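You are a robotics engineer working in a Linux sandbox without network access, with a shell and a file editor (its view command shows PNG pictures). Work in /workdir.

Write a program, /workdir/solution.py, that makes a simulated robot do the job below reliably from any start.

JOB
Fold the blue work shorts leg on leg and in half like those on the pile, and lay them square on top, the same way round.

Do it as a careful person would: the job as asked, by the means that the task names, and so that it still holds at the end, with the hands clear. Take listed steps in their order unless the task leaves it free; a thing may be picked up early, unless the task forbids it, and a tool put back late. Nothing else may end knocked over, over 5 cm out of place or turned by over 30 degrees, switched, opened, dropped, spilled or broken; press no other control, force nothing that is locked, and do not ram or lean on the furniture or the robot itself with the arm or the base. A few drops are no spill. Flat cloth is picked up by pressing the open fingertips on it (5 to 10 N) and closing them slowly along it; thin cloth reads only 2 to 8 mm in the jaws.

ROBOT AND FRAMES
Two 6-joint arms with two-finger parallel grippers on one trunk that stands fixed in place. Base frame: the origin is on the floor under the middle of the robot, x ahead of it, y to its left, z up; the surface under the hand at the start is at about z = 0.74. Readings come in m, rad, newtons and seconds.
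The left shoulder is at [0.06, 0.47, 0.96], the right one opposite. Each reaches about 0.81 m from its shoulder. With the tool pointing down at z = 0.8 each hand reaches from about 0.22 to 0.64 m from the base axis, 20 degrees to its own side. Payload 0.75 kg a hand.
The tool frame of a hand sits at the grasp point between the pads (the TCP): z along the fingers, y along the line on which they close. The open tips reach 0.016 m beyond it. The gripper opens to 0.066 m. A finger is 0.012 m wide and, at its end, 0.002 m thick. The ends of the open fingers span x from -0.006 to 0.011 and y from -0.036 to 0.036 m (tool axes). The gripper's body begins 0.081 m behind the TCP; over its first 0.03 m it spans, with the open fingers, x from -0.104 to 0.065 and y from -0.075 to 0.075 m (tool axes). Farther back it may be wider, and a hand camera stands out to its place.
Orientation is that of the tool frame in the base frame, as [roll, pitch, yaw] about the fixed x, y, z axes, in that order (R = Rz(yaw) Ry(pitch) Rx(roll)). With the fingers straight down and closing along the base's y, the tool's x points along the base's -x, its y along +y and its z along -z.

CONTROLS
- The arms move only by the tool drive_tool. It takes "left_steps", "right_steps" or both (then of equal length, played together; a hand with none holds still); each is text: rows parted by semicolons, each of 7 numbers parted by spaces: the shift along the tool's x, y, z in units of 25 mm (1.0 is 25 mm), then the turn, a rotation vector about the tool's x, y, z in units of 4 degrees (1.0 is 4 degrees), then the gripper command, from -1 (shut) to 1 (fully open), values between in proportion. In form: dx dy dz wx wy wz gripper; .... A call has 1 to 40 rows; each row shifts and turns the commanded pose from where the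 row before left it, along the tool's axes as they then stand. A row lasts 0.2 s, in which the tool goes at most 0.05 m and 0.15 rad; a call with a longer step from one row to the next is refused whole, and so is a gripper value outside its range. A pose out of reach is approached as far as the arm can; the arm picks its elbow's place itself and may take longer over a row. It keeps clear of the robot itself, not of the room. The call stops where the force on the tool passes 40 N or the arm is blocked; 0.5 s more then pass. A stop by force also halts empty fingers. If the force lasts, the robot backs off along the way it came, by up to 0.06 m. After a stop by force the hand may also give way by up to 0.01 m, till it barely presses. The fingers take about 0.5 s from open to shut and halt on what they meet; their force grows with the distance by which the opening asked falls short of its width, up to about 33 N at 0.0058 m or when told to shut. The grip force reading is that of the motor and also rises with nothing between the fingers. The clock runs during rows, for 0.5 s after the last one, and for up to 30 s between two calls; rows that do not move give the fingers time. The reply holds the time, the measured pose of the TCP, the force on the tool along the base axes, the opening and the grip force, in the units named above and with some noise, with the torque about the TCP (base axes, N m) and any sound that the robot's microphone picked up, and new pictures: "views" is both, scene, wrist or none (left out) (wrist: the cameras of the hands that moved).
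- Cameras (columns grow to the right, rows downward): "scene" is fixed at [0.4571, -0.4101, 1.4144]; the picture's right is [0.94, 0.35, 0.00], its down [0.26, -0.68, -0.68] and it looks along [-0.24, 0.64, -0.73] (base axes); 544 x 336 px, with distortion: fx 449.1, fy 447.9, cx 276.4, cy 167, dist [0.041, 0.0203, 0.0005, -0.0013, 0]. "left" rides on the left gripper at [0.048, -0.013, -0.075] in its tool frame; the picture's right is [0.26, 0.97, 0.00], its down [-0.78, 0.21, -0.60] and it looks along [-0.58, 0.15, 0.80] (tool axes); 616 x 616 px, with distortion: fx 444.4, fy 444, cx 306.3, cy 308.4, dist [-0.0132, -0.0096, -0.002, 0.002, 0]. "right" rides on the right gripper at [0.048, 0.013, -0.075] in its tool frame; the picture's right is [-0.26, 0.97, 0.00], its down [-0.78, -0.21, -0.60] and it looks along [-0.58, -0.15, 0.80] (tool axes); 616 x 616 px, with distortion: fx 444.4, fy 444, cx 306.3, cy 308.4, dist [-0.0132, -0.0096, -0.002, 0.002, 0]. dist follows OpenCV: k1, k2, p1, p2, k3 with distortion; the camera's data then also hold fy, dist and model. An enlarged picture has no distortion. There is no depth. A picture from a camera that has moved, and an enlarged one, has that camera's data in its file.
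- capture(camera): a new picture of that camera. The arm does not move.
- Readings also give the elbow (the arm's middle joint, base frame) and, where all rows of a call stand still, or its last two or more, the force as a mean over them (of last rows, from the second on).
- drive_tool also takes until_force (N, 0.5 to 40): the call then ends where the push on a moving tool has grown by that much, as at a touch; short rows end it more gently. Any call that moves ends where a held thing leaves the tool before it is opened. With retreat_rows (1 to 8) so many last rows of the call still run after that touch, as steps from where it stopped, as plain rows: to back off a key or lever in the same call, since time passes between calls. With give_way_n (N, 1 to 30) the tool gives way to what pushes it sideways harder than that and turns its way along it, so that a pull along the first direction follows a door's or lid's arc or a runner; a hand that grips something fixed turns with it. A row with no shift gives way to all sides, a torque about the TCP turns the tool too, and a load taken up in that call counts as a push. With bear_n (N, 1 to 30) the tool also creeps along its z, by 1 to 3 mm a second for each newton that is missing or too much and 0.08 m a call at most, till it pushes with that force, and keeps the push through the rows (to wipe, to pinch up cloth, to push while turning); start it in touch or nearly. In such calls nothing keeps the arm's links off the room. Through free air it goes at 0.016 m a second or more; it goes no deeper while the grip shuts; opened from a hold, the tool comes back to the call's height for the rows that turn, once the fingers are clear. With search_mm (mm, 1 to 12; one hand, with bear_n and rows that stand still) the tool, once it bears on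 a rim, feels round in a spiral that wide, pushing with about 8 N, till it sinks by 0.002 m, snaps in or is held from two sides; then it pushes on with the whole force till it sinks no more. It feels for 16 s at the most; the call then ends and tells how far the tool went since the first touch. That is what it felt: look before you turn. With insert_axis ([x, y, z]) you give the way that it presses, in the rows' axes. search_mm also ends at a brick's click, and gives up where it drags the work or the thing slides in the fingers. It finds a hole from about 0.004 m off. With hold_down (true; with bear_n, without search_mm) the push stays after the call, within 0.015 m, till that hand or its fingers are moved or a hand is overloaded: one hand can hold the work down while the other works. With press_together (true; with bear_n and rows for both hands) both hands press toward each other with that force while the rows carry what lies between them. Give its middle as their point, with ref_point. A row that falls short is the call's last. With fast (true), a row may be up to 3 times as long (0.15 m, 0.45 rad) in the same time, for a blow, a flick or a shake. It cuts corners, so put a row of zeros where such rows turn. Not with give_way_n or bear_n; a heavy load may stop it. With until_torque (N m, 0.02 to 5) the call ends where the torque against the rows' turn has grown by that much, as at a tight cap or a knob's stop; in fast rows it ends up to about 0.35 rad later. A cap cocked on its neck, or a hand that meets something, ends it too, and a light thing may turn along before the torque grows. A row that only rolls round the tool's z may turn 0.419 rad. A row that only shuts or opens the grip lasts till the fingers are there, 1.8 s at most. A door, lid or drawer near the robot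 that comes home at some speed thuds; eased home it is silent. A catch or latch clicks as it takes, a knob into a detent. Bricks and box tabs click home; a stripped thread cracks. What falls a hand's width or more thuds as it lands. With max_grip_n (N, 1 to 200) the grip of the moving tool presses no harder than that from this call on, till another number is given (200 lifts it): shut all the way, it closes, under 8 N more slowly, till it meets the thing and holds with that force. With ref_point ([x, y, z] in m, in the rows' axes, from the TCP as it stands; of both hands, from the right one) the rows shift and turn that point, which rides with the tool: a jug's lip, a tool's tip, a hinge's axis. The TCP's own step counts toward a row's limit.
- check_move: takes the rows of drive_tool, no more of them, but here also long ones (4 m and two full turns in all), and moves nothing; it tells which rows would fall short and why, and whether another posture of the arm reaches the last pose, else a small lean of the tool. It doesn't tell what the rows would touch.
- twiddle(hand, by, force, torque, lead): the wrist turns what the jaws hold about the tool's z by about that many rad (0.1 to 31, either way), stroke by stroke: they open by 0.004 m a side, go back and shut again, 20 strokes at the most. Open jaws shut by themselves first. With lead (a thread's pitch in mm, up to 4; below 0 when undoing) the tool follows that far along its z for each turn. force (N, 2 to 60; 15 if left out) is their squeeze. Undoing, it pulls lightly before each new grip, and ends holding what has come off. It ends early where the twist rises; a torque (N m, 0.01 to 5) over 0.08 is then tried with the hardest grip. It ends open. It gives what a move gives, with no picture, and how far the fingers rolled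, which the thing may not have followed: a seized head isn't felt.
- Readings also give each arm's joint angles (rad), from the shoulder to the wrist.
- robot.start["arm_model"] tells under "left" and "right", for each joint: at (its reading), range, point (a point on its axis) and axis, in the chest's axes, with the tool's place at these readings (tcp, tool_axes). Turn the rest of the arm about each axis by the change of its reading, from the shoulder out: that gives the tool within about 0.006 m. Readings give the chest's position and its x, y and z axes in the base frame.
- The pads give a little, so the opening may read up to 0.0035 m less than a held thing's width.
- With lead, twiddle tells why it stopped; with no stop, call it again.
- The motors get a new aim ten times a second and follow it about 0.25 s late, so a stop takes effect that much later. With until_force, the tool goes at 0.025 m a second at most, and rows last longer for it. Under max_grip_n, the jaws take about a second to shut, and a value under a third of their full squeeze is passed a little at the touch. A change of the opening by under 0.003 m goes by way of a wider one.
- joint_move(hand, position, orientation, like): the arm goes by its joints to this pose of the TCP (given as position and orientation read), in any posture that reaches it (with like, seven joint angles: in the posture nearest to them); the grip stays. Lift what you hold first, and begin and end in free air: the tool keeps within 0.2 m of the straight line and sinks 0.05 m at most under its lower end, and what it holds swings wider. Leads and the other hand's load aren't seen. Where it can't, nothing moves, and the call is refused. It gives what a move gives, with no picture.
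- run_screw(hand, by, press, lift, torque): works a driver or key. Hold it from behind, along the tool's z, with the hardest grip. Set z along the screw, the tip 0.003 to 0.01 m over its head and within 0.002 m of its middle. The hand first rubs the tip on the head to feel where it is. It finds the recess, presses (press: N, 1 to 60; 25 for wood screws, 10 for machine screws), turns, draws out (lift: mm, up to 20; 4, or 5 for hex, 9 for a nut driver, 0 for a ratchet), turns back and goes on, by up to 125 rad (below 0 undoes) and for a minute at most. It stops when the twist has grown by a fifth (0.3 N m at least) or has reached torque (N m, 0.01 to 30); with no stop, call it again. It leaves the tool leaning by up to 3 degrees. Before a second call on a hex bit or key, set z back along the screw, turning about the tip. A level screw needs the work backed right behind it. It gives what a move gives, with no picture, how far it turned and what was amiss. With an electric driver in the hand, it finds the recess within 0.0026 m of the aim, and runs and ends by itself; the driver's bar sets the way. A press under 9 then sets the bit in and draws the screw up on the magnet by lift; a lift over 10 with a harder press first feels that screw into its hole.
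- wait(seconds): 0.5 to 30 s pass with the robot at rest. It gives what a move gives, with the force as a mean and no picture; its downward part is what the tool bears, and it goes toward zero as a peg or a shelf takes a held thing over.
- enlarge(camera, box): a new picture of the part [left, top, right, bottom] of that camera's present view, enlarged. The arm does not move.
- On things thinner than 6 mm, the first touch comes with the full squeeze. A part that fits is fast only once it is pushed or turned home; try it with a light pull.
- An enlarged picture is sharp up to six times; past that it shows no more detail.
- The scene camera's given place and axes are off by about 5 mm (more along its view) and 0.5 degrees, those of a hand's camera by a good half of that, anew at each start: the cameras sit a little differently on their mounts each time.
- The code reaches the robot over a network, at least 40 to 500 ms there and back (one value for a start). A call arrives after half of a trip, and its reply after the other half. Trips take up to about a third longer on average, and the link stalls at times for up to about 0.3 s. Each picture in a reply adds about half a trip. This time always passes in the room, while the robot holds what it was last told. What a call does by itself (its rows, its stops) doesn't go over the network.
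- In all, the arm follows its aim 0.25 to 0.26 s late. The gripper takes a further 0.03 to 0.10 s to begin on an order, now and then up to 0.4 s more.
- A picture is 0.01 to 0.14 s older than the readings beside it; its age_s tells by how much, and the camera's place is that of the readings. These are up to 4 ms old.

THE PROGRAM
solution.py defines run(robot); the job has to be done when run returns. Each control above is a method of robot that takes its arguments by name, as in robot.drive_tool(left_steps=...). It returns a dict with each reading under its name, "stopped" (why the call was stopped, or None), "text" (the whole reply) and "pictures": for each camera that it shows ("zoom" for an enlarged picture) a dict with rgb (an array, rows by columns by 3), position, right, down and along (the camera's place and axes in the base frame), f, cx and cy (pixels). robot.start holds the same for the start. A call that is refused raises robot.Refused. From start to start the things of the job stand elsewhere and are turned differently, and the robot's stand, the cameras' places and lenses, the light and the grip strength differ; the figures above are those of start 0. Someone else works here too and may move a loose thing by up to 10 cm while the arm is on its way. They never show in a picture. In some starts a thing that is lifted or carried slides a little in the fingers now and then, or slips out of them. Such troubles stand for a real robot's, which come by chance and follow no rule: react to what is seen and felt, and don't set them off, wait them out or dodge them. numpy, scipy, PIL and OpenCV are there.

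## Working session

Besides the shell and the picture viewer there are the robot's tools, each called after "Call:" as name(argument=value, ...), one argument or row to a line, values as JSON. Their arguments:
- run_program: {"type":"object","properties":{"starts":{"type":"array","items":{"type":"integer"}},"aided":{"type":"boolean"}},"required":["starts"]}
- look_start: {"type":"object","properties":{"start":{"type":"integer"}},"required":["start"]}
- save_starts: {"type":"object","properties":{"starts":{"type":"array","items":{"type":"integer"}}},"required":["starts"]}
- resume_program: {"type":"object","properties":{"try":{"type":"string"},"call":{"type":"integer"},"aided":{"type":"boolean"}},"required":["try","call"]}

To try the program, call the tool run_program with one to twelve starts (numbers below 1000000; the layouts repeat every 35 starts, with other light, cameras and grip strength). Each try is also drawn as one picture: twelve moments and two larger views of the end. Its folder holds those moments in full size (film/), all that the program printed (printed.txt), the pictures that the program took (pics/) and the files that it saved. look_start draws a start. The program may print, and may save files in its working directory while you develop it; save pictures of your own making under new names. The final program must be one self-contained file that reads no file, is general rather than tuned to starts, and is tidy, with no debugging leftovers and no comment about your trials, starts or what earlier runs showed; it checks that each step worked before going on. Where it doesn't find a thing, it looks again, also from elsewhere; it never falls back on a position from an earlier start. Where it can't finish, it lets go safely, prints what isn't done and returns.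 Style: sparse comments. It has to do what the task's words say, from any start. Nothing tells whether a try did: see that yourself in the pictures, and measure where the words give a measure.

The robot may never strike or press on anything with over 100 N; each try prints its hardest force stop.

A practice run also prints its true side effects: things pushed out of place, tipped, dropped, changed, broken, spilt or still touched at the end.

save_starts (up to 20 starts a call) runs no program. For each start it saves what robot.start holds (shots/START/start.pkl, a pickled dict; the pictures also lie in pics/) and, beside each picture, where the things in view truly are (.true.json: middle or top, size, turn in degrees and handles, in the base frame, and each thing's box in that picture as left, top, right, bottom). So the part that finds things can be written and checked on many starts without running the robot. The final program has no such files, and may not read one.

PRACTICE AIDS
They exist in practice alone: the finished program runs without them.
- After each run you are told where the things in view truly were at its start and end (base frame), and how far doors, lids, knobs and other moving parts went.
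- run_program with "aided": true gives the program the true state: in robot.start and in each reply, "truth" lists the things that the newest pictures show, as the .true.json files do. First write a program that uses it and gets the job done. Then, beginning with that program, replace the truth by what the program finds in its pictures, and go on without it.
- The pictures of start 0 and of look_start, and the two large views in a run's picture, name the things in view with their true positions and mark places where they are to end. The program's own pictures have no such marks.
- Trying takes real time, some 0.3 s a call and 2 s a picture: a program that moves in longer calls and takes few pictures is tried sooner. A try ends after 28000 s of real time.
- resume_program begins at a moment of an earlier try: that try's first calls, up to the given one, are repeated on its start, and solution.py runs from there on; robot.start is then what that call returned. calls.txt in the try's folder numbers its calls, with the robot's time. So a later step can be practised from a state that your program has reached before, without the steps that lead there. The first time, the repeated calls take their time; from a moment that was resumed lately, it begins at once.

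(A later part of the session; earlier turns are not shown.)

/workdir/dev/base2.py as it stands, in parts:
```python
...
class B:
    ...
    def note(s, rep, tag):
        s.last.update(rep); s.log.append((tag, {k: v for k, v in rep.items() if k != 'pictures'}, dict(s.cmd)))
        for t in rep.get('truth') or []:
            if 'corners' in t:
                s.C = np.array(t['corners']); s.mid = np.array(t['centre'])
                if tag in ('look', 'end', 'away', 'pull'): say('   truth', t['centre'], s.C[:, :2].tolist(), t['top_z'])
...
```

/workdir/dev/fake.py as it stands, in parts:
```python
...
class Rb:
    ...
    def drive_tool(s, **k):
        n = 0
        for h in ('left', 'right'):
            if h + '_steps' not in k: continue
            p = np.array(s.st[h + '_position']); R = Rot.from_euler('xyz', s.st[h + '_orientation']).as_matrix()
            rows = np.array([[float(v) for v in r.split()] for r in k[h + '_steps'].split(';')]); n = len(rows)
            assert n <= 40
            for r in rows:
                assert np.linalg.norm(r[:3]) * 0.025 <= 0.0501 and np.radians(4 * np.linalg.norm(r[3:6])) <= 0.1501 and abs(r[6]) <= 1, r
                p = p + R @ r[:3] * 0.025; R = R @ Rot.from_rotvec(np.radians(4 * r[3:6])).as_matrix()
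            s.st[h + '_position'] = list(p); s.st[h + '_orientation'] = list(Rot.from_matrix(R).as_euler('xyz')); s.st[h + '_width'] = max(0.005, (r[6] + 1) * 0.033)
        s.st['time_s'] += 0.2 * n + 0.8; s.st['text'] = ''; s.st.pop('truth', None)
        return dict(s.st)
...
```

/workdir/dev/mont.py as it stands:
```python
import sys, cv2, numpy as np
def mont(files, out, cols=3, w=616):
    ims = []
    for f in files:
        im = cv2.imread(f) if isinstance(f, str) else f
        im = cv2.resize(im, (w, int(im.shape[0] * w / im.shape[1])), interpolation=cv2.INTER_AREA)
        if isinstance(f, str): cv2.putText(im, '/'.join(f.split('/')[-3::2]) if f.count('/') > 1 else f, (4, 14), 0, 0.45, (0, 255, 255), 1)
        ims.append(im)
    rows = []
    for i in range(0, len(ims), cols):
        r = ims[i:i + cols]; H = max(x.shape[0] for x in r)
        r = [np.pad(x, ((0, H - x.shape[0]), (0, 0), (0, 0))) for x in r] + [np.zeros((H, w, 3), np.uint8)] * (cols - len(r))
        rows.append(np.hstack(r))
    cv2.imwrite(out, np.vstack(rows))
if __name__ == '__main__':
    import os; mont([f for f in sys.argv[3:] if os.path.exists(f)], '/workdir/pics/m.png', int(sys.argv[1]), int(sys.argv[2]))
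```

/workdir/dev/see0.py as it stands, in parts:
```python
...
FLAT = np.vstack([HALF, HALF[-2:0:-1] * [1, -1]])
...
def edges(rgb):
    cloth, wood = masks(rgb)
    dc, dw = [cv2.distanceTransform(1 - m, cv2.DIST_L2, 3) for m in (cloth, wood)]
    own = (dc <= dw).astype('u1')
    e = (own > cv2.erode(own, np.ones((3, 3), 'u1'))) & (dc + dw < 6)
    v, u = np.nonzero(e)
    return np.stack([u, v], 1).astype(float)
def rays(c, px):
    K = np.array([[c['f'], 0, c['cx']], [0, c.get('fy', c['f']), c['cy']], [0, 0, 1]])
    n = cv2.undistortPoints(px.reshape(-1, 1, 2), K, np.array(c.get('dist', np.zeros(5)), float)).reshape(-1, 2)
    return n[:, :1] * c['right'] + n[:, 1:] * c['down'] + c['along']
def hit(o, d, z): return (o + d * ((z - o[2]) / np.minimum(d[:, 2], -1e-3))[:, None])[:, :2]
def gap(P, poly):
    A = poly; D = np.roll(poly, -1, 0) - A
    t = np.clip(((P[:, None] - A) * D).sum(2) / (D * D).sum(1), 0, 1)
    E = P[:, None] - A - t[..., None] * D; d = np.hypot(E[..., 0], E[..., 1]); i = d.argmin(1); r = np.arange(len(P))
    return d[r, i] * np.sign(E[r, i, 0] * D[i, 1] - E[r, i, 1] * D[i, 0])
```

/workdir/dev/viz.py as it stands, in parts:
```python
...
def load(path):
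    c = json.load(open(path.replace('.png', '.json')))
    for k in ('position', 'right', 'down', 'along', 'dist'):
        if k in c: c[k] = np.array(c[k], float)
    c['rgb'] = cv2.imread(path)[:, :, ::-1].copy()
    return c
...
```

View /workdir/pics/m.png

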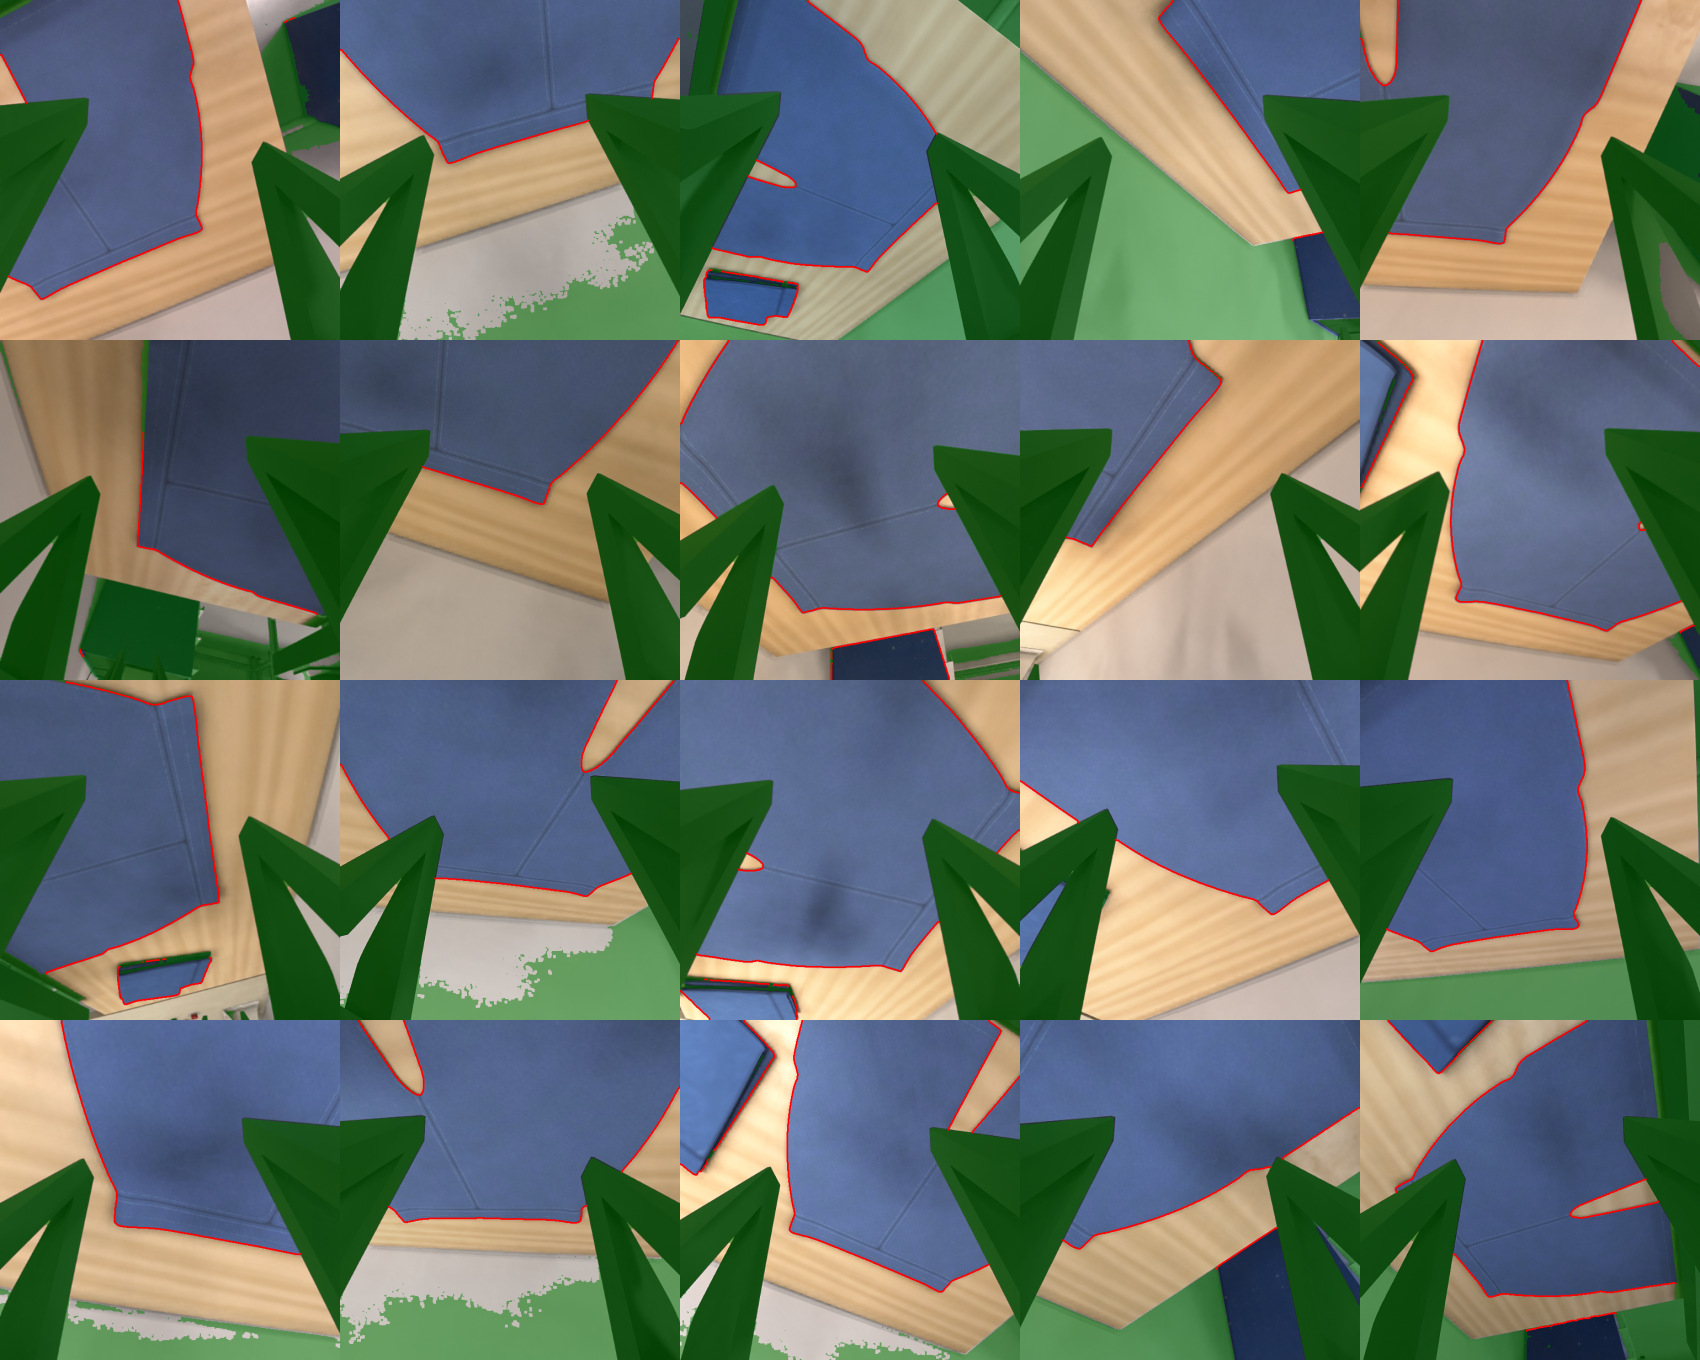

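```bash
cd /workdir; cat > /tmp/cal.py <<'E'
import sys,pickle; sys.path.insert(0,'/workdir/dev')
from see0 import *
np.set_printoptions(precision=1,suppress=True,linewidth=170)
D={}
for s in (0,10,13,16,17,2,21,22,3,4):
    L=pickle.load(open(f'/workdir/runs/008_start{s}/log.pkl','rb'))
    C=np.array([t for t in L[1][1]['truth'] if 'corners' in t][0]['corners'])[:,:2]
    o=np.argsort(C[:,0]); hem=C[o[:2]].mean(0); w=C[o[2:]].mean(0); u=(w-hem)/np.linalg.norm(w-hem); c0=hem+0.24*u
    poly=c0+FLAT[:,:1]*u+FLAT[:,1:]*np.array([-u[1],u[0]])
    for h in ('left','right'):
        V=[]
        for i in range(1,13):
            r=L[i][1]; c=dict(r['pictures'][h]); rgb=cv2.imdecode(c.pop('rgb'),1); px=edges(rgb)
            if len(px)<50: continue
            px=px[::max(1,len(px)//200)]; d=rays(c,px); P=hit(c['position'],d,0.745); k=np.abs(gap(P,poly))<0.05
            R=Rot.from_euler('xyz',r[h+'_orientation']).as_matrix()
            V.append(dict(i=i,o=c['position'],d=d[k],R=R,p=np.array(r[h+'_position']),q=np.array(r[h+'_joint angles'])))
        D[s,h]=(poly,V)
pickle.dump(D,open('/tmp/cal.pkl','wb'))
for s in (0,13):
  for h in ('left','right'):
    poly,V=D[s,h]; print(s,h)
    for v in V:
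        def f(x):
            Q=Rot.from_rotvec(x[:3]).as_matrix(); o=v['p']+x[3:]+Q@(v['o']-v['p']); P=hit(o,v['d']@Q.T,0.745)
            return np.r_[gap(P,poly)/np.linalg.norm(np.c_[P,P[:,0]*0+0.745]-o,axis=1)/0.004*0.3,x[:3]/0.08,x[3:]/0.008]
        r=least_squares(f,np.zeros(6),loss='soft_l1',x_scale=0.01)
        print('  ',v['i'],len(v['d']),'base',np.degrees(r.x[:3]),'tool',np.degrees(v['R'].T@r.x[:3]),'t',r.x[3:]*1000,'res',round(np.median(np.abs(r.fun[:-6]))/0.3*4,1),'q',v['q'][[0,1,3,4,5,6]])
E
python3 /tmp/cal.py
```

```text
0 left
   1 207 base [3.7 1.1 2.9] tool [-1.4  3.2 -3.3] t [ 3.7  1.4 -0.4] res 1.3 q [0.7 0.4 1.  0.  2.1 0. ]
   2 124 base [3.7 1.3 2.7] tool [ 0.6  3.8 -2.7] t [-4.8 -0.6  1.6] res 1.8 q [ 0.6 -0.1  1.7  0.   1.6 -0.8]
   3 200 base [3.4 0.4 2.2] tool [-3.2  0.4 -2.5] t [ 2.1  5.5 -5.1] res 1.5 q [0.9 0.2 1.5 0.1 1.5 0.9]
   4 202 base [2.7 2.2 2.5] tool [-2.5  1.7 -3.1] t [ 2.1  5.4 -4. ] res 1.5 q [0.6 0.7 0.6 0.2 1.8 0.6]
   5 233 base [2.4 2.4 2.9] tool [ 0.9  3.4 -2.6] t [-1.3  2.8 -1. ] res 1.5 q [ 0.5  0.9  0.4  0.   1.6 -0.7]
   6 149 base [2.8 2.3 2.4] tool [ 3.   2.1 -2.5] t [-2.7  1.4 -3.3] res 1.4 q [ 0.4  0.9  0.6  0.1  1.5 -1.6]
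   7 143 base [2.  1.3 1.6] tool [ 1.3  1.9 -1.6] t [-2.7  8.1 -6.1] res 1.7 q [ 0.6  0.5  1.4  0.   1.3 -1. ]
   8 173 base [1.6 2.9 2. ] tool [ 0.8  3.2 -2.1] t [ 6.6  6.7 -0.9] res 1.4 q [ 0.7 -0.2  2.2  0.   1.  -0.1]
   9 198 base [2.1 0.5 1.9] tool [-2.1  1.5 -1.3] t [ 6.4  6.8 -5.6] res 2.6 q [ 1.   0.1  1.9 -0.2  0.9  0.6]
   10 169 base [4.8 0.9 2.3] tool [-4.4 -1.5 -2.7] t [  6.3   2.2 -11.3] res 1.5 q [0.8 0.4 1.4 0.1 1.4 1.3]
   11 207 base [1.1 2.8 2. ] tool [ 0.6  3.  -1.9] t [ 5.8 11.  -3.4] res 1.5 q [0.6 0.8 0.9 0.  1.6 0.1]
   12 82 base [5.3 2.2 0.6] tool [ 1.9  5.3 -1.2] t [-2.3 -6.   3.4] res 1.7 q [ 0.7  0.1  2.1  0.3  0.7 -1.1]
0 right
   1 145 base [3.8 0.1 3.4] tool [-2.  -2.4 -4. ] t [-5.8  6.3  0.6] res 2.5 q [0.7 0.4 1.  0.  2.1 0. ]
   2 148 base [-6.9  0.   1.7] tool [ 1.2  6.8 -1.7] t [ 1.2 70.2 33.1] res 7.4 q [ 0.6 -0.1  1.7  0.   1.6 -0.8]
   3 197 base [ 4.3 -0.   2.8] tool [-4.  -0.1 -3.2] t [-6.   3.9  4.5] res 2.1 q [0.9 0.2 1.5 0.1 1.5 0.9]
   4 224 base [ 3.7 -1.7  3.2] tool [-3.5 -1.1 -3.6] t [ 0.7 -0.6  0.5] res 1.4 q [0.6 0.7 0.5 0.2 1.8 0.6]
   5 211 base [ 2.3 -0.3  3.3] tool [-1.  -2.7 -2.8] t [1.3 0.7 1.6] res 1.6 q [ 0.5  0.8  0.5  0.   1.6 -0.7]
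   6 176 base [ 2.5 -1.7  3.3] tool [ 2.3 -2.2 -3.2] t [-2.8  0.7 -0.8] res 1.2 q [ 0.4  0.8  0.6  0.1  1.5 -1.6]
   7 162 base [ 2.  -0.4  2.8] tool [ 0.5 -1.9 -2.9] t [-5.8 10.1  7.2] res 2.1 q [ 0.6  0.5  1.3  0.   1.3 -1. ]
   8 161 base [ 0.4 -0.5  0.9] tool [ 0.  -0.6 -0.9] t [-4.6 20.2 10.4] res 4.4 q [ 0.7 -0.2  2.2  0.   1.  -0.1]
   9 207 base [ 1.7 -0.4  2.7] tool [-2.  -1.2 -2.2] t [-8.7 11.6  5.1] res 1.9 q [ 1.   0.1  2.  -0.2  0.9  0.6]
   10 167 base [6.3 0.1 2.6] tool [-5.2  3.1 -3.1] t [-2.8 -8.   9.7] res 2.1 q [0.8 0.4 1.4 0.1 1.4 1.3]
   11 222 base [4.7 0.9 3. ] tool [-4.2 -1.5 -3.4] t [1.5 1.1 3.9] res 2.1 q [0.6 0.8 0.9 0.  1.6 0.1]
   12 158 base [-4.8  0.7  4.6] tool [-1.9  4.8 -4.2] t [24.3 24.7 30.4] res 3.7 q [ 0.7  0.1  2.2  0.3  0.7 -1.1]
13 left
   1 233 base [ 2.6  1.5 -3.4] tool [-1.8  2.8  3. ] t [2.2 1.4 9.6] res 1.3 q [0.7 0.4 1.  0.  2.1 0. ]
   2 135 base [ 4.2  0.4 -4.1] tool [-0.4  4.3  4.1] t [-7.4 -1.7 15.4] res 2.8 q [ 0.6 -0.1  1.7 -0.   1.6 -0.8]
   3 205 base [ 2.7 -0.4 -4.3] tool [-3.  -0.4  4.1] t [-3.6  6.5  4.2] res 1.7 q [0.9 0.2 1.5 0.1 1.5 0.9]
   4 253 base [ 2.2  0.6 -3.9] tool [-2.3  1.5  3.6] t [2.7 8.3 1.5] res 1.3 q [0.6 0.7 0.6 0.2 1.8 0.6]
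   5 226 base [ 4.   1.1 -3.4] tool [0.1 3.6 3.9] t [-1.2  1.3  0.9] res 1.5 q [ 0.5  0.9  0.5  0.   1.6 -0.7]
   6 117 base [ 2.7  0.1 -4.4] tool [1.7 1.5 4.6] t [-4.8  6.   2.8] res 1.4 q [ 0.4  0.9  0.6  0.1  1.5 -1.6]
   7 143 base [ 3.3  0.7 -4.6] tool [0.6 3.4 4.5] t [-5.3  3.1  6.9] res 2.2 q [ 0.6  0.5  1.4  0.   1.3 -1. ]
   8 141 base [ 1.9  0.5 -4.7] tool [-0.5  1.7  4.8] t [ 2.1  6.9 -1.6] res 2.2 q [ 0.7 -0.2  2.2  0.   1.  -0.1]
   9 204 base [ 4.4 -1.4 -3.7] tool [-3.2  0.9  4.9] t [-1.3  1.3  2.1] res 2.3 q [ 1.   0.1  2.  -0.2  0.9  0.6]
   10 223 base [ 3.   0.6 -4.5] tool [-3.3 -0.9  4.2] t [5.6 5.3 1. ] res 1.5 q [0.8 0.4 1.4 0.1 1.4 1.3]
   11 216 base [ 1.   1.6 -4.8] tool [-0.5  1.9  4.8] t [ 2.7 10.4  1.2] res 1.7 q [0.6 0.7 0.9 0.  1.6 0.1]
   12 93 base [ 4.4 -0.3 -5.7] tool [1.3 4.4 5.6] t [ -4.6 -10.7   4.6] res 1.2 q [ 0.7  0.1  2.1  0.3  0.7 -1.1]
13 right
   1 220 base [-0.  -0.9 -1.8] tool [ 0.1 -0.7  1.9] t [-5.1  3.7  7.7] res 2.3 q [0.7 0.4 1.  0.  2.1 0. ]
   2 221 base [ 0.3 -1.  -1.8] tool [ 0.9 -0.5  1.8] t [-3.8  2.2  8.7] res 2.3 q [ 0.6 -0.1  1.7 -0.   1.6 -0.8]
   3 199 base [ 1.4  0.1 -1.9] tool [-1.5  0.1  1.8] t [-4.  -1.5  8. ] res 1.7 q [0.9 0.2 1.5 0.1 1.5 0.9]
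   4 267 base [ 0.7  0.1 -1.7] tool [-0.8 -0.2  1.6] t [ 0.8 -1.6  2.5] res 1.8 q [0.5 0.7 0.6 0.2 1.8 0.6]
   5 212 base [ 1.3 -0.2 -2. ] tool [ 0.  -0.9  2.1] t [ 0.5 -2.8  1.8] res 1.9 q [ 0.5  0.9  0.5  0.   1.6 -0.7]
   6 223 base [ 1.7 -0.9 -1.8] tool [ 1.7 -0.8  1.8] t [-0.6 -1.1 -1.3] res 1.2 q [ 0.4  0.9  0.5  0.1  1.5 -1.6]
   7 206 base [ 0.4 -0.8 -1.9] tool [ 0.8 -0.5  1.9] t [-3.9  1.9  7.3] res 2.2 q [ 0.6  0.5  1.4  0.   1.3 -1. ]
   8 244 base [ 0.9 -0.1 -2.1] tool [-0.3 -0.7  2.1] t [2.3 3.1 3. ] res 2.4 q [ 0.7 -0.2  2.2  0.   1.  -0.1]
   9 237 base [ 1.2  0.2 -2.1] tool [-0.4 -0.4  2.4] t [-7.9  3.6  7.6] res 2.1 q [ 1.   0.1  1.9 -0.2  0.9  0.6]
   10 183 base [ 1.4  1.3 -2.5] tool [-0.9  1.7  2.5] t [ 0.5  1.2 10.9] res 1.8 q [0.8 0.4 1.4 0.1 1.4 1.3]
   11 206 base [ 2.8  0.9 -1.3] tool [-3.  -0.6  1.1] t [ 2.9 -7.   4.6] res 2.1 q [0.6 0.7 0.9 0.  1.6 0.1]
   12 186 base [ 0.3 -0.8 -2.9] tool [ 1.6 -0.3  2.6] t [-8.   5.   5.2] res 3.5 q [ 0.7  0.1  2.2  0.3  0.7 -1.1]
```

```bash
cd /workdir; cat > /tmp/cal2.py <<'E'
import sys,pickle; sys.path.insert(0,'/workdir/dev')
from see0 import *
np.set_printoptions(precision=1,suppress=True,linewidth=190)
D=pickle.load(open('/tmp/cal.pkl','rb'))
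def screws(m,q):
    R=np.eye(3); t=np.zeros(3); A=[]; P=[]
    for j in (0,1,3,4,5,6):
        a=R@m['axis'][j]; p=R@m['point'][j]+t; A.append(a); P.append(p+[0,0,0.96])
        Q=Rot.from_rotvec(a*(q[j]-m['at'][j])).as_matrix(); R=Q@R; t=Q@(t-p)+p
    return np.array(A),np.array(P),R@m['tcp']+t+[0,0,0.96]
X=[]
for (s,h),(poly,V) in D.items():
    m=pickle.load(open(f'/workdir/shots/{s}/start.pkl','rb'))['arm_model'][h]
    for v in V: v['A'],v['P'],p=screws(m,v['q']); v['fk']=p-v['p']
    def err(x,v):
        w=x[:6]@v['A']; t=x[:6]@np.cross(v['A'],v['p']-v['P'])
        return w,t
    def f(x,each=False):
        o_=[]
        for v in V:
            w,t=err(x,v); Q=Rot.from_rotvec(w+v['R']@x[6:9]).as_matrix(); o=v['p']+t+Rot.from_rotvec(w).apply(v['o']-v['p'])+v['R']@x[9:12]+x[12:15]
            P=hit(o,v['d'][::3]@Q.T,0.745); o_.append(gap(P,poly))
        if each: return [np.median(np.abs(e))*1000 for e in o_]
        return np.r_[np.concatenate(o_)/0.003*0.5,x[:6]/[0.02,0.02,0.02,0.06,0.06,0.06],x[6:9]/0.006,x[9:12]/0.003,x[12:]/0.003]
    r=least_squares(f,np.zeros(15),loss='soft_l1',x_scale=0.01); x=r.x; X.append(x)
    T=np.array([err(x,v)[1]+x[12:] for v in V])*1000
    print(s,h[0],np.degrees(x[:6]),np.degrees(x[6:9]),x[9:12]*1000,'tcp',T.mean(0),T.std(0),'res',np.array(f(x,True)).round(0))
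X=np.array(X); print(np.degrees(X[:,:9].mean(0)),np.degrees(X[:,:9].std(0)),X[:,9:].mean(0)*1000,X[:,9:].std(0)*1000); print(np.array([v['fk'] for v in V])*1000)
E
python3 /tmp/cal2.py
```

```text
0 l [-0.1  0.1  0.5 -1.5  2.   2.4] [ 0.1  0.1 -0. ] [-3.2  0.1  0.9] tcp [-1.4  7.1 -4.4] [1.7 0.7 1.2] res [1. 1. 1. 1. 0. 1. 1. 1. 1. 1. 1. 2.]
0 r [-0.2  0.4 -0.2  1.1 -2.  -2.9] [-0.8  0.6  0. ] [-5.4 -4.4 -7.4] tcp [-4.3 12.4 -0.7] [1.2 1.1 1. ] res [1. 1. 1. 3. 1. 1. 3. 1. 2. 1. 1. 2.]
10 l [-0.2  0.9  0.4 -0.1 -1.5  4.2] [ 0.1  0.1 -0. ] [-2.8 -0.7 -8.9] tcp [ 1.3 -3.1 -4.8] [1.3 1.2 1.6] res [1. 1. 1. 1. 0. 1. 2. 2. 1. 1. 1. 2.]
10 r [-0.4  0.3  0.1  0.8 -1.8  0.5] [-0.2  0.5 -0. ] [-3.9 -0.1 -3.4] tcp [-2.2  3.6 -1.1] [1.  1.1 0.8] res [1. 1. 1. 2. 1. 1. 1. 1. 1. 1. 0. 2.]
13 l [ 0.   0.1 -0.2 -1.8  2.2 -4. ] [-0.1  0.1  0. ] [-2.1  0.1 -1.4] tcp [-2.6  5.7  1.8] [1.7 0.7 1.2] res [1. 2. 1. 1. 1. 1. 1. 1. 1. 0. 1. 3.]
13 r [-0.3  0.  -0.2  0.3 -0.8  1.7] [0.3 0.4 0. ] [-0.6  0.  -3.8] tcp [-3.3  3.1  3.3] [0.5 0.9 0.4] res [2. 2. 1. 1. 1. 1. 1. 1. 1. 1. 1. 2.]
16 l [-0.7  0.4  0.   0.8  0.4 -0.8] [ 0.1 -0.   0. ] [-4.   0.5 -0.8] tcp [-0.1  1.5 -0.2] [0.6 1.1 0.8] res [1. 2. 1. 1. 1. 1. 1. 1. 1. 1. 1. 2.]
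16 r [-2.1  4.1 -1.5  2.1 -3.3  0.6] [-2.2  2.6  0. ] [-12.  -14.5  -7.6] tcp [ 1.2 20.9 -0.3] [2.7 6.3 6.6] res [ 4. 11.  3.  3.  2.  1.  9.  5. 10.  2.  4.  4.]
17 l [-1.4  0.  -0.3  3.4  0.  -0.5] [0.2 1.  0. ] [-8.4  1.3  0.2] tcp [-5.4  0.2  3.1] [1.4 2.1 1. ] res [2. 2. 1. 1. 1. 1. 2. 1. 1. 1. 1. 1.]
17 r [-1.3 -0.4  0.5  3.6  1.  -2.3] [ 0.1 -0.1 -0. ] [-3.7 -0.4 -0.1] tcp [-2.7 -2.2  1.9] [1.4 1.7 1.5] res [1. 2. 1. 1. 1. 0. 1. 1. 2. 1. 1. 2.]
2 l [ 0.1  0.5  0.1 -1.7  0.3 -2.7] [-0.1  0.3  0. ] [-2.1  0.9 -1.3] tcp [ 2.4  2.5 -0.8] [1.1 0.6 1.1] res [1. 1. 1. 1. 1. 1. 1. 1. 1. 1. 1. 2.]
2 r [-0.4  0.4 -0.7  0.3  0.5 -4.9] [-0.2  0.3 -0. ] [ 0.5 -2.8 -5.4] tcp [-3.8  1.4  1.2] [0.5 1.1 0.6] res [1. 1. 1. 1. 1. 1. 1. 1. 1. 1. 1. 2.]
21 l [-1.   0.2  0.2  2.3 -0.9 -0.4] [-0.1  0.7  0. ] [-4.4  1.5 -7.7] tcp [-7.6 -0.7 -1.6] [1.1 1.5 0.6] res [2. 2. 1. 1. 1. 1. 3. 1. 2. 1. 1. 2.]
21 r [ 0.7  0.4 -0.2 -2.9 -0.4 -1. ] [-0.   0.3  0. ] [-5.9 -3.3  0.5] tcp [ 1.7  2.6 -1.4] [1.1 1.1 1.2] res [1. 2. 1. 1. 1. 1. 1. 1. 1. 1. 1. 2.]
22 l [-1.1  4.3 -1.2  0.8 -4.7  4.3] [ 0.9  2.8 -0. ] [-19.    5.9 -16.9] tcp [  0.4 -13.2  -9.6] [3.3 5.5 7.1] res [ 2.  8.  1.  3.  2.  1.  5.  3. 11.  1.  2.  5.]
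22 r [-0.8 -0.1  0.2  2.   0.4 -1.6] [-0.1  0.1 -0. ] [-1.   0.1 -2.8] tcp [-2.5 -1.1 -0.4] [0.7 0.9 0.7] res [2. 1. 1. 1. 1. 1. 1. 1. 1. 1. 1. 2.]
3 l [-0.4  0.6 -0.8  0.2 -1.4  4. ] [ 0.2  0.5 -0. ] [-3.5  3.3 -0.8] tcp [-2.4 -5.4  2.1] [0.7 2.1 1.2] res [1. 2. 1. 1. 1. 1. 2. 0. 1. 1. 1. 3.]
3 r [-0.2  0.3 -0.9 -0.4 -1.5 -0.9] [-0.1 -0.1 -0. ] [ 2.5  0.4 -0.1] tcp [-1.9  6.4 -0.2] [0.7 2.2 1. ] res [2. 1. 1. 1. 1. 2. 1. 1. 1. 1. 1. 2.]
4 l [ 0.   0.6 -0.4 -1.6  1.8  3.4] [-0.1  0.1 -0. ] [-2.3 -1.2 -1.7] tcp [-0.   2.8 -1. ] [1.4 0.7 1.4] res [1. 1. 1. 1. 1. 1. 1. 1. 1. 1. 1. 1.]
4 r [ 0.4  0.2  0.1 -2.3  0.2 -1.7] [-0.5  0.1  0. ] [-1.4 -5.8  2.1] tcp [ 1.3  0.8 -1. ] [1.1 0.7 0.9] res [1. 1. 1. 1. 1. 1. 1. 1. 1. 1. 1. 1.]
[-0.5  0.7 -0.2  0.3 -0.5 -0.1 -0.1  0.5 -0. ] [0.7 1.2 0.5 1.8 1.7 2.7 0.6 0.8 0. ] [-4.1 -1.  -3.3 -5.4  1.   3.3] [4.6 4.  4.4 6.3 4.7 6. ]
[[-0.5  0.1  0.3]
 [ 0.1  0.2 -0.2]
 [-0.3  0.4 -0.1]
 [-0.2  0.6  0.1]
 [-0.   0.3 -0.6]
 [-0.4  0.4  0.5]
 [ 0.3  0.3 -0.1]
 [-0.1 -0.3 -0. ]
 [-0.2 -0.1 -0.5]
 [-0.3 -0.2 -0.5]
 [ 0.2 -0.2  0.2]
 [-0.1 -0.4 -0.3]]
```

```bash
cd /workdir; python3 dev/mont.py 3 544 runs/011_start20/pics/015_scene.png runs/011_start20/pics/016_scene.png runs/011_start20/pics/019_scene.png runs/011_start31/pics/01[5-9]_scene.png runs/011_start11/pics/0{05,06,07,08,09,10,11,12,13,14,15}_scene.png; ls runs/011_start11/pics/*scene.png | wc -l
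```

```text
15
```

View /workdir/pics/m.png

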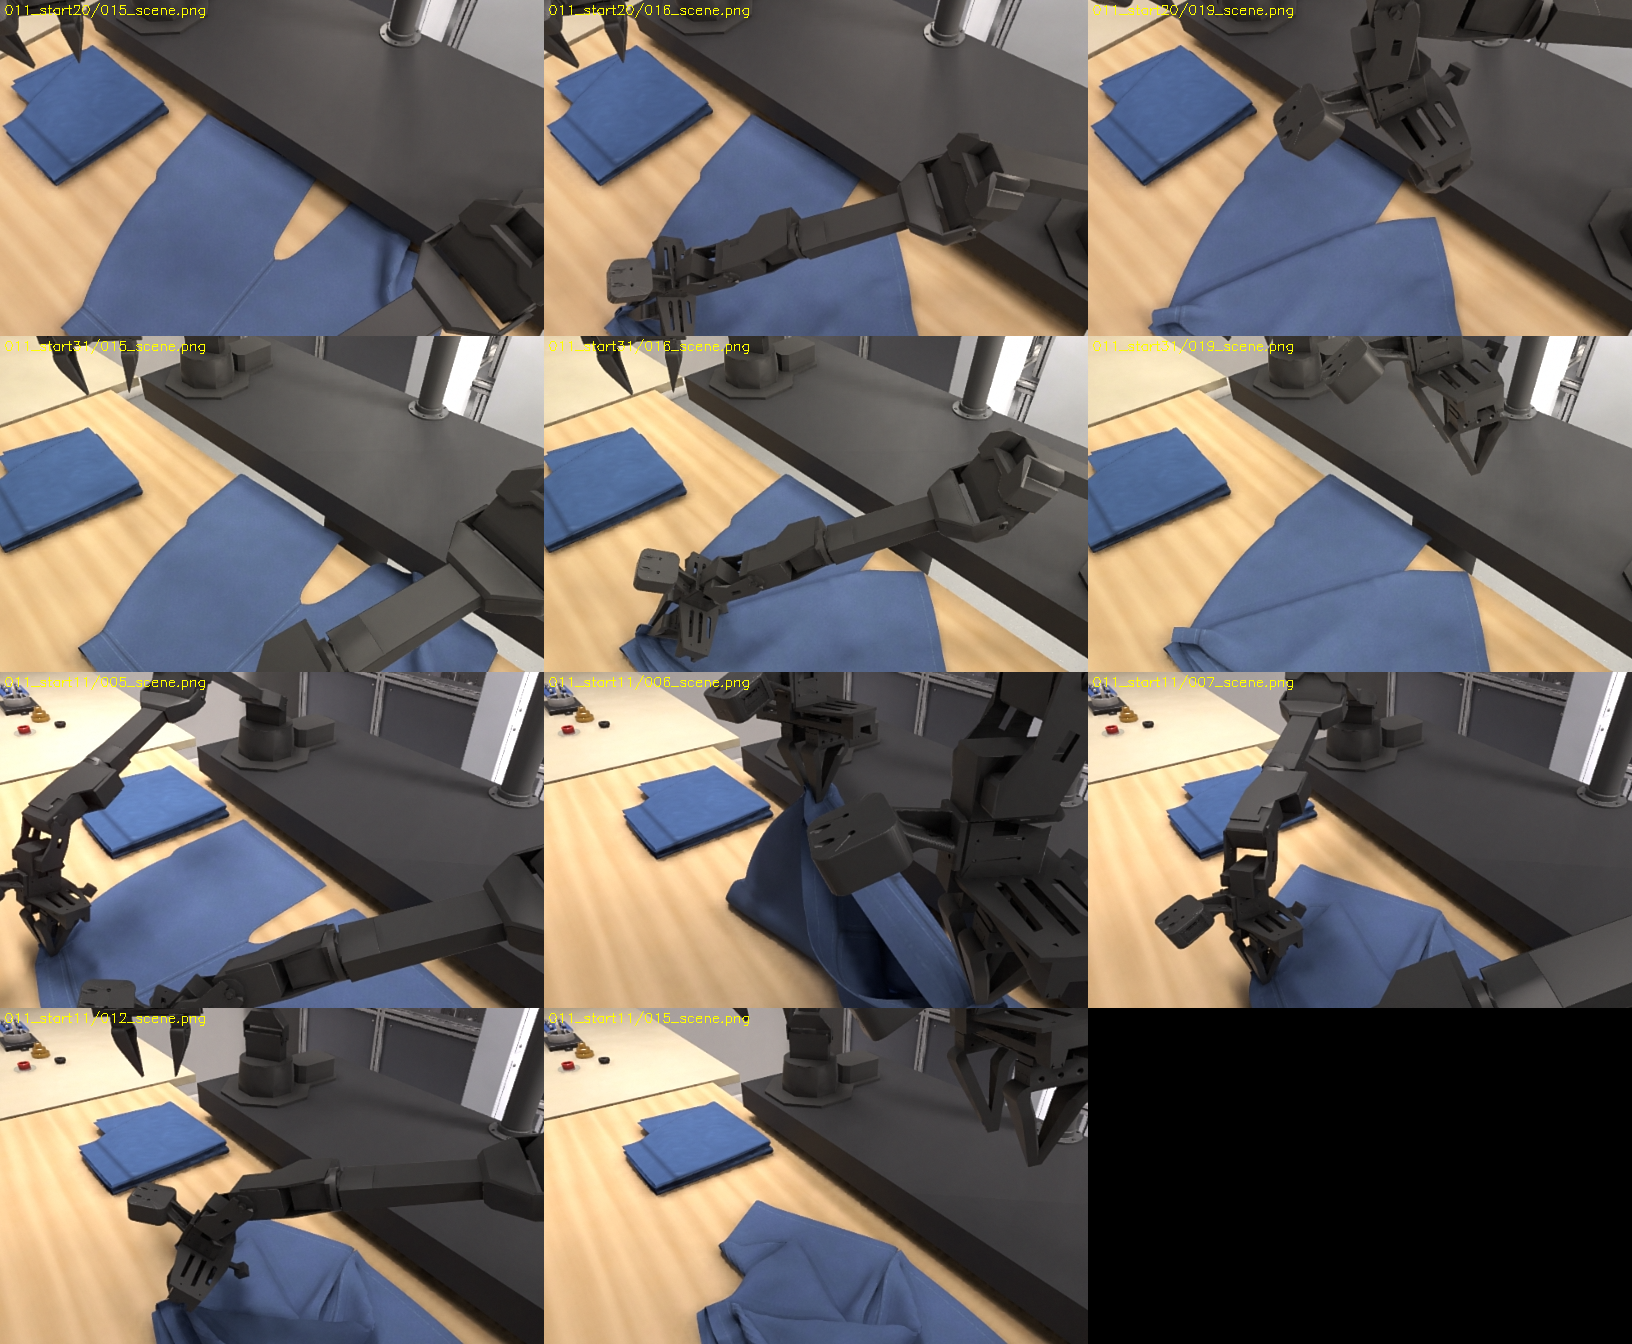

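```bash
cd /workdir; for s in 1 11 32 34 16; do grep -E "pinch|lift" runs/011_start$s/log.txt | head -4 | sed -E 's/p=.*F=/F=/' | cut -c1-110; done; python3 dev/mont.py 3 544 runs/011_start{1,32,34,16}/pics/006_scene.png runs/010_start31/pics/01{6,7,8,9}_scene.png runs/010_start31/pics/020_scene.png; ls runs/010_start31/pics/*scene.png
```

```text
#3 [8.0] pinch left F=[-5.7, 6.0, 11.9] w=0.0035 g=32.9
#3 [8.0] pinch right F=[-9.6, -8.4, 13.3] w=0.0047 g=32.7
#5 [13.8] lift left F=[6.6, -4.6, 1.3] w=0.0032 g=33.4
#5 [13.8] lift right F=[-5.8, -7.2, -4.9] w=0.0047 g=33.0
#3 [7.5] pinch left F=[-8.1, 8.7, 11.9] w=0.0034 g=4.0
#3 [7.5] pinch right F=[-10.3, -7.3, 13.6] w=0.0056 g=7.6
#5 [13.3] lift left F=[6.7, -8.1, 0.2] w=0.0021 g=32.9
#5 [13.3] lift right F=[-7.3, -8.5, -5.9] w=0.0044 g=33.5
#3 [6.9] pinch left F=[-8.3, 7.0, 11.1] w=0.0031 g=21.8
#3 [6.9] pinch right F=[-5.2, -4.3, 11.4] w=0.0047 g=33.3
#5 [12.3] lift left F=[6.2, -4.1, 1.2] w=0.003 g=21.6
#5 [12.3] lift right F=[-6.8, -9.9, -5.6] w=0.0043 g=32.6
#3 [7.0] pinch left F=[-9.7, 8.3, 11.2] w=0.0038 g=25.9
#3 [7.0] pinch right F=[-8.6, -6.7, 12.7] w=0.0061 g=19.9
#5 [13.0] lift left F=[7.3, -3.8, 0.7] w=0.0038 g=25.5
#5 [13.0] lift right F=[-7.8, -10.5, -5.3] w=0.0055 g=18.9
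#3 [7.0] pinch left F=[-10.4, 9.4, 11.5] w=0.0062 g=5.3
#3 [7.0] pinch right F=[-10.4, -8.5, 11.3] w=0.0061 g=5.0
#5 [12.9] lift left F=[7.1, -4.7, 0.4] w=0.0058 g=4.3
#5 [12.9] lift right F=[-4.1, -4.3, -4.8] w=0.0039 g=24.5
runs/010_start31/pics/000_scene.png
runs/010_start31/pics/010_scene.png
runs/010_start31/pics/015_scene.png
runs/010_start31/pics/016_scene.png
runs/010_start31/pics/017_scene.png
runs/010_start31/pics/018_scene.png
runs/010_start31/pics/019_scene.png
runs/010_start31/pics/022_scene.png
```

View /workdir/pics/m.png

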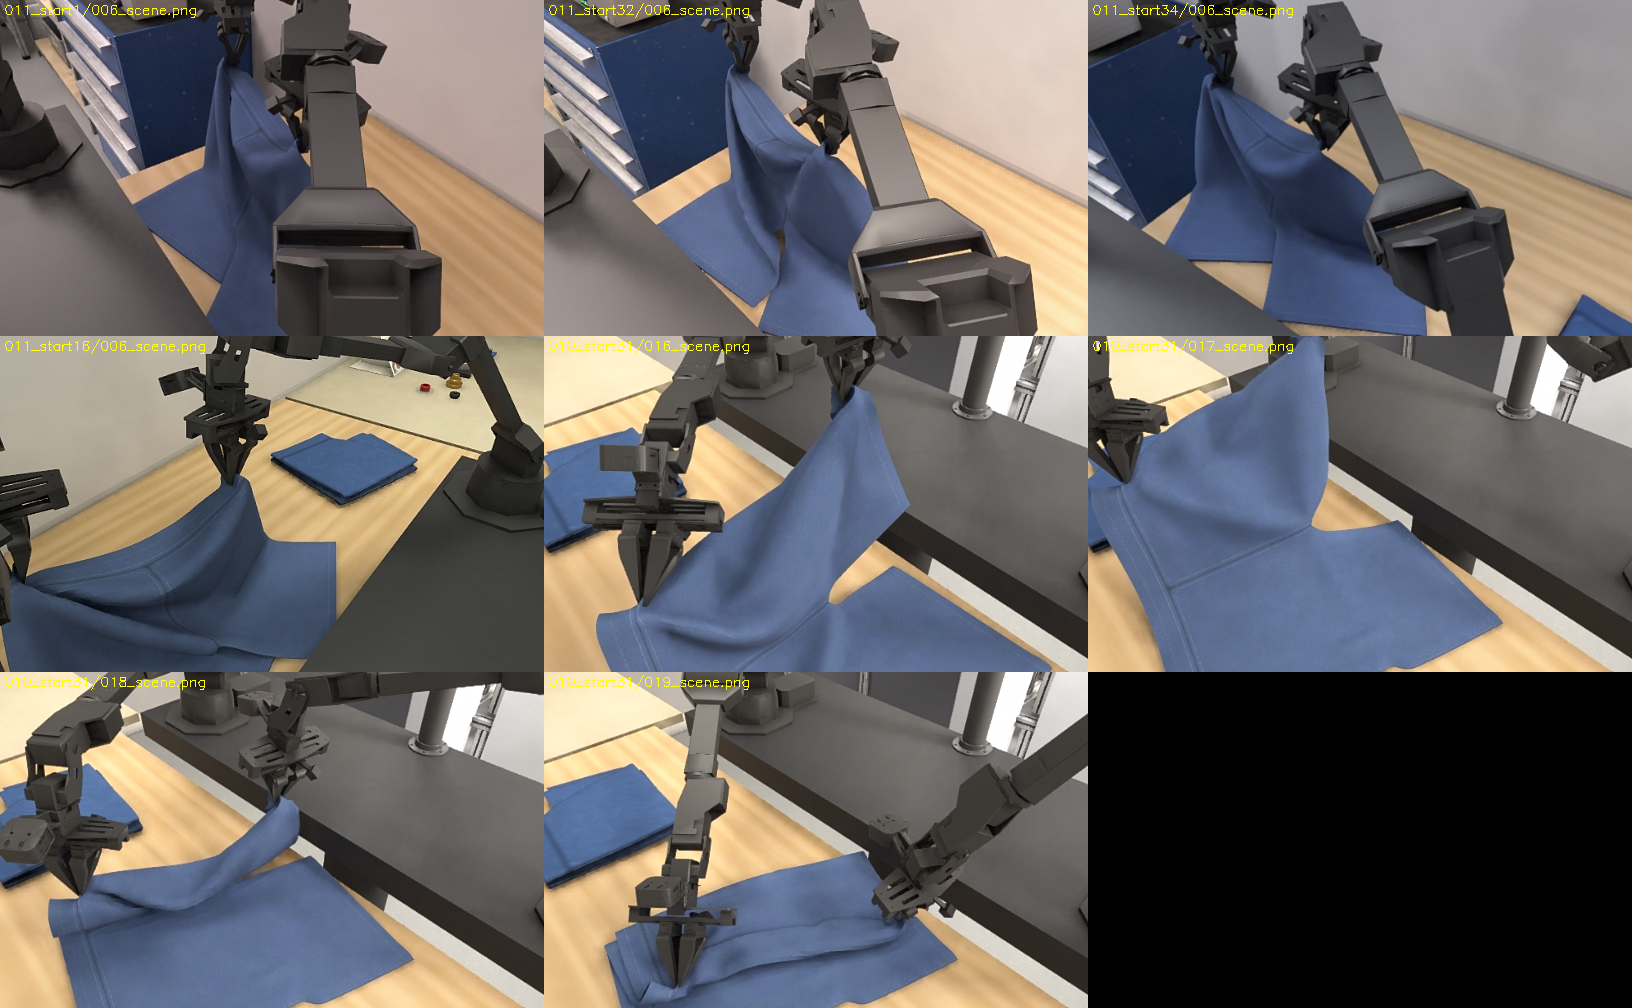

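```bash
cd /workdir; python3 - <<'E'
import cv2,sys; sys.path.insert(0,'dev')
from mont import mont
import numpy as np
g=lambda im:(255*(im/255.)**0.6).astype('u1')
a=cv2.imread('runs/011_start11/pics/006_scene.png')[90:336,170:500]
b=cv2.imread('runs/011_start16/pics/006_scene.png')[90:336,0:330]
c=cv2.imread('runs/011_start11/pics/007_scene.png')[90:336,100:430]
d=cv2.imread('runs/010_start31/pics/022_scene.png')[130:336,130:430]
mont([g(cv2.resize(x,None,fx=2.4,fy=2.4,interpolation=cv2.INTER_CUBIC)) for x in (a,b,c,d)],'pics/m.png',2,720)
E
```

```text
(no output)
```

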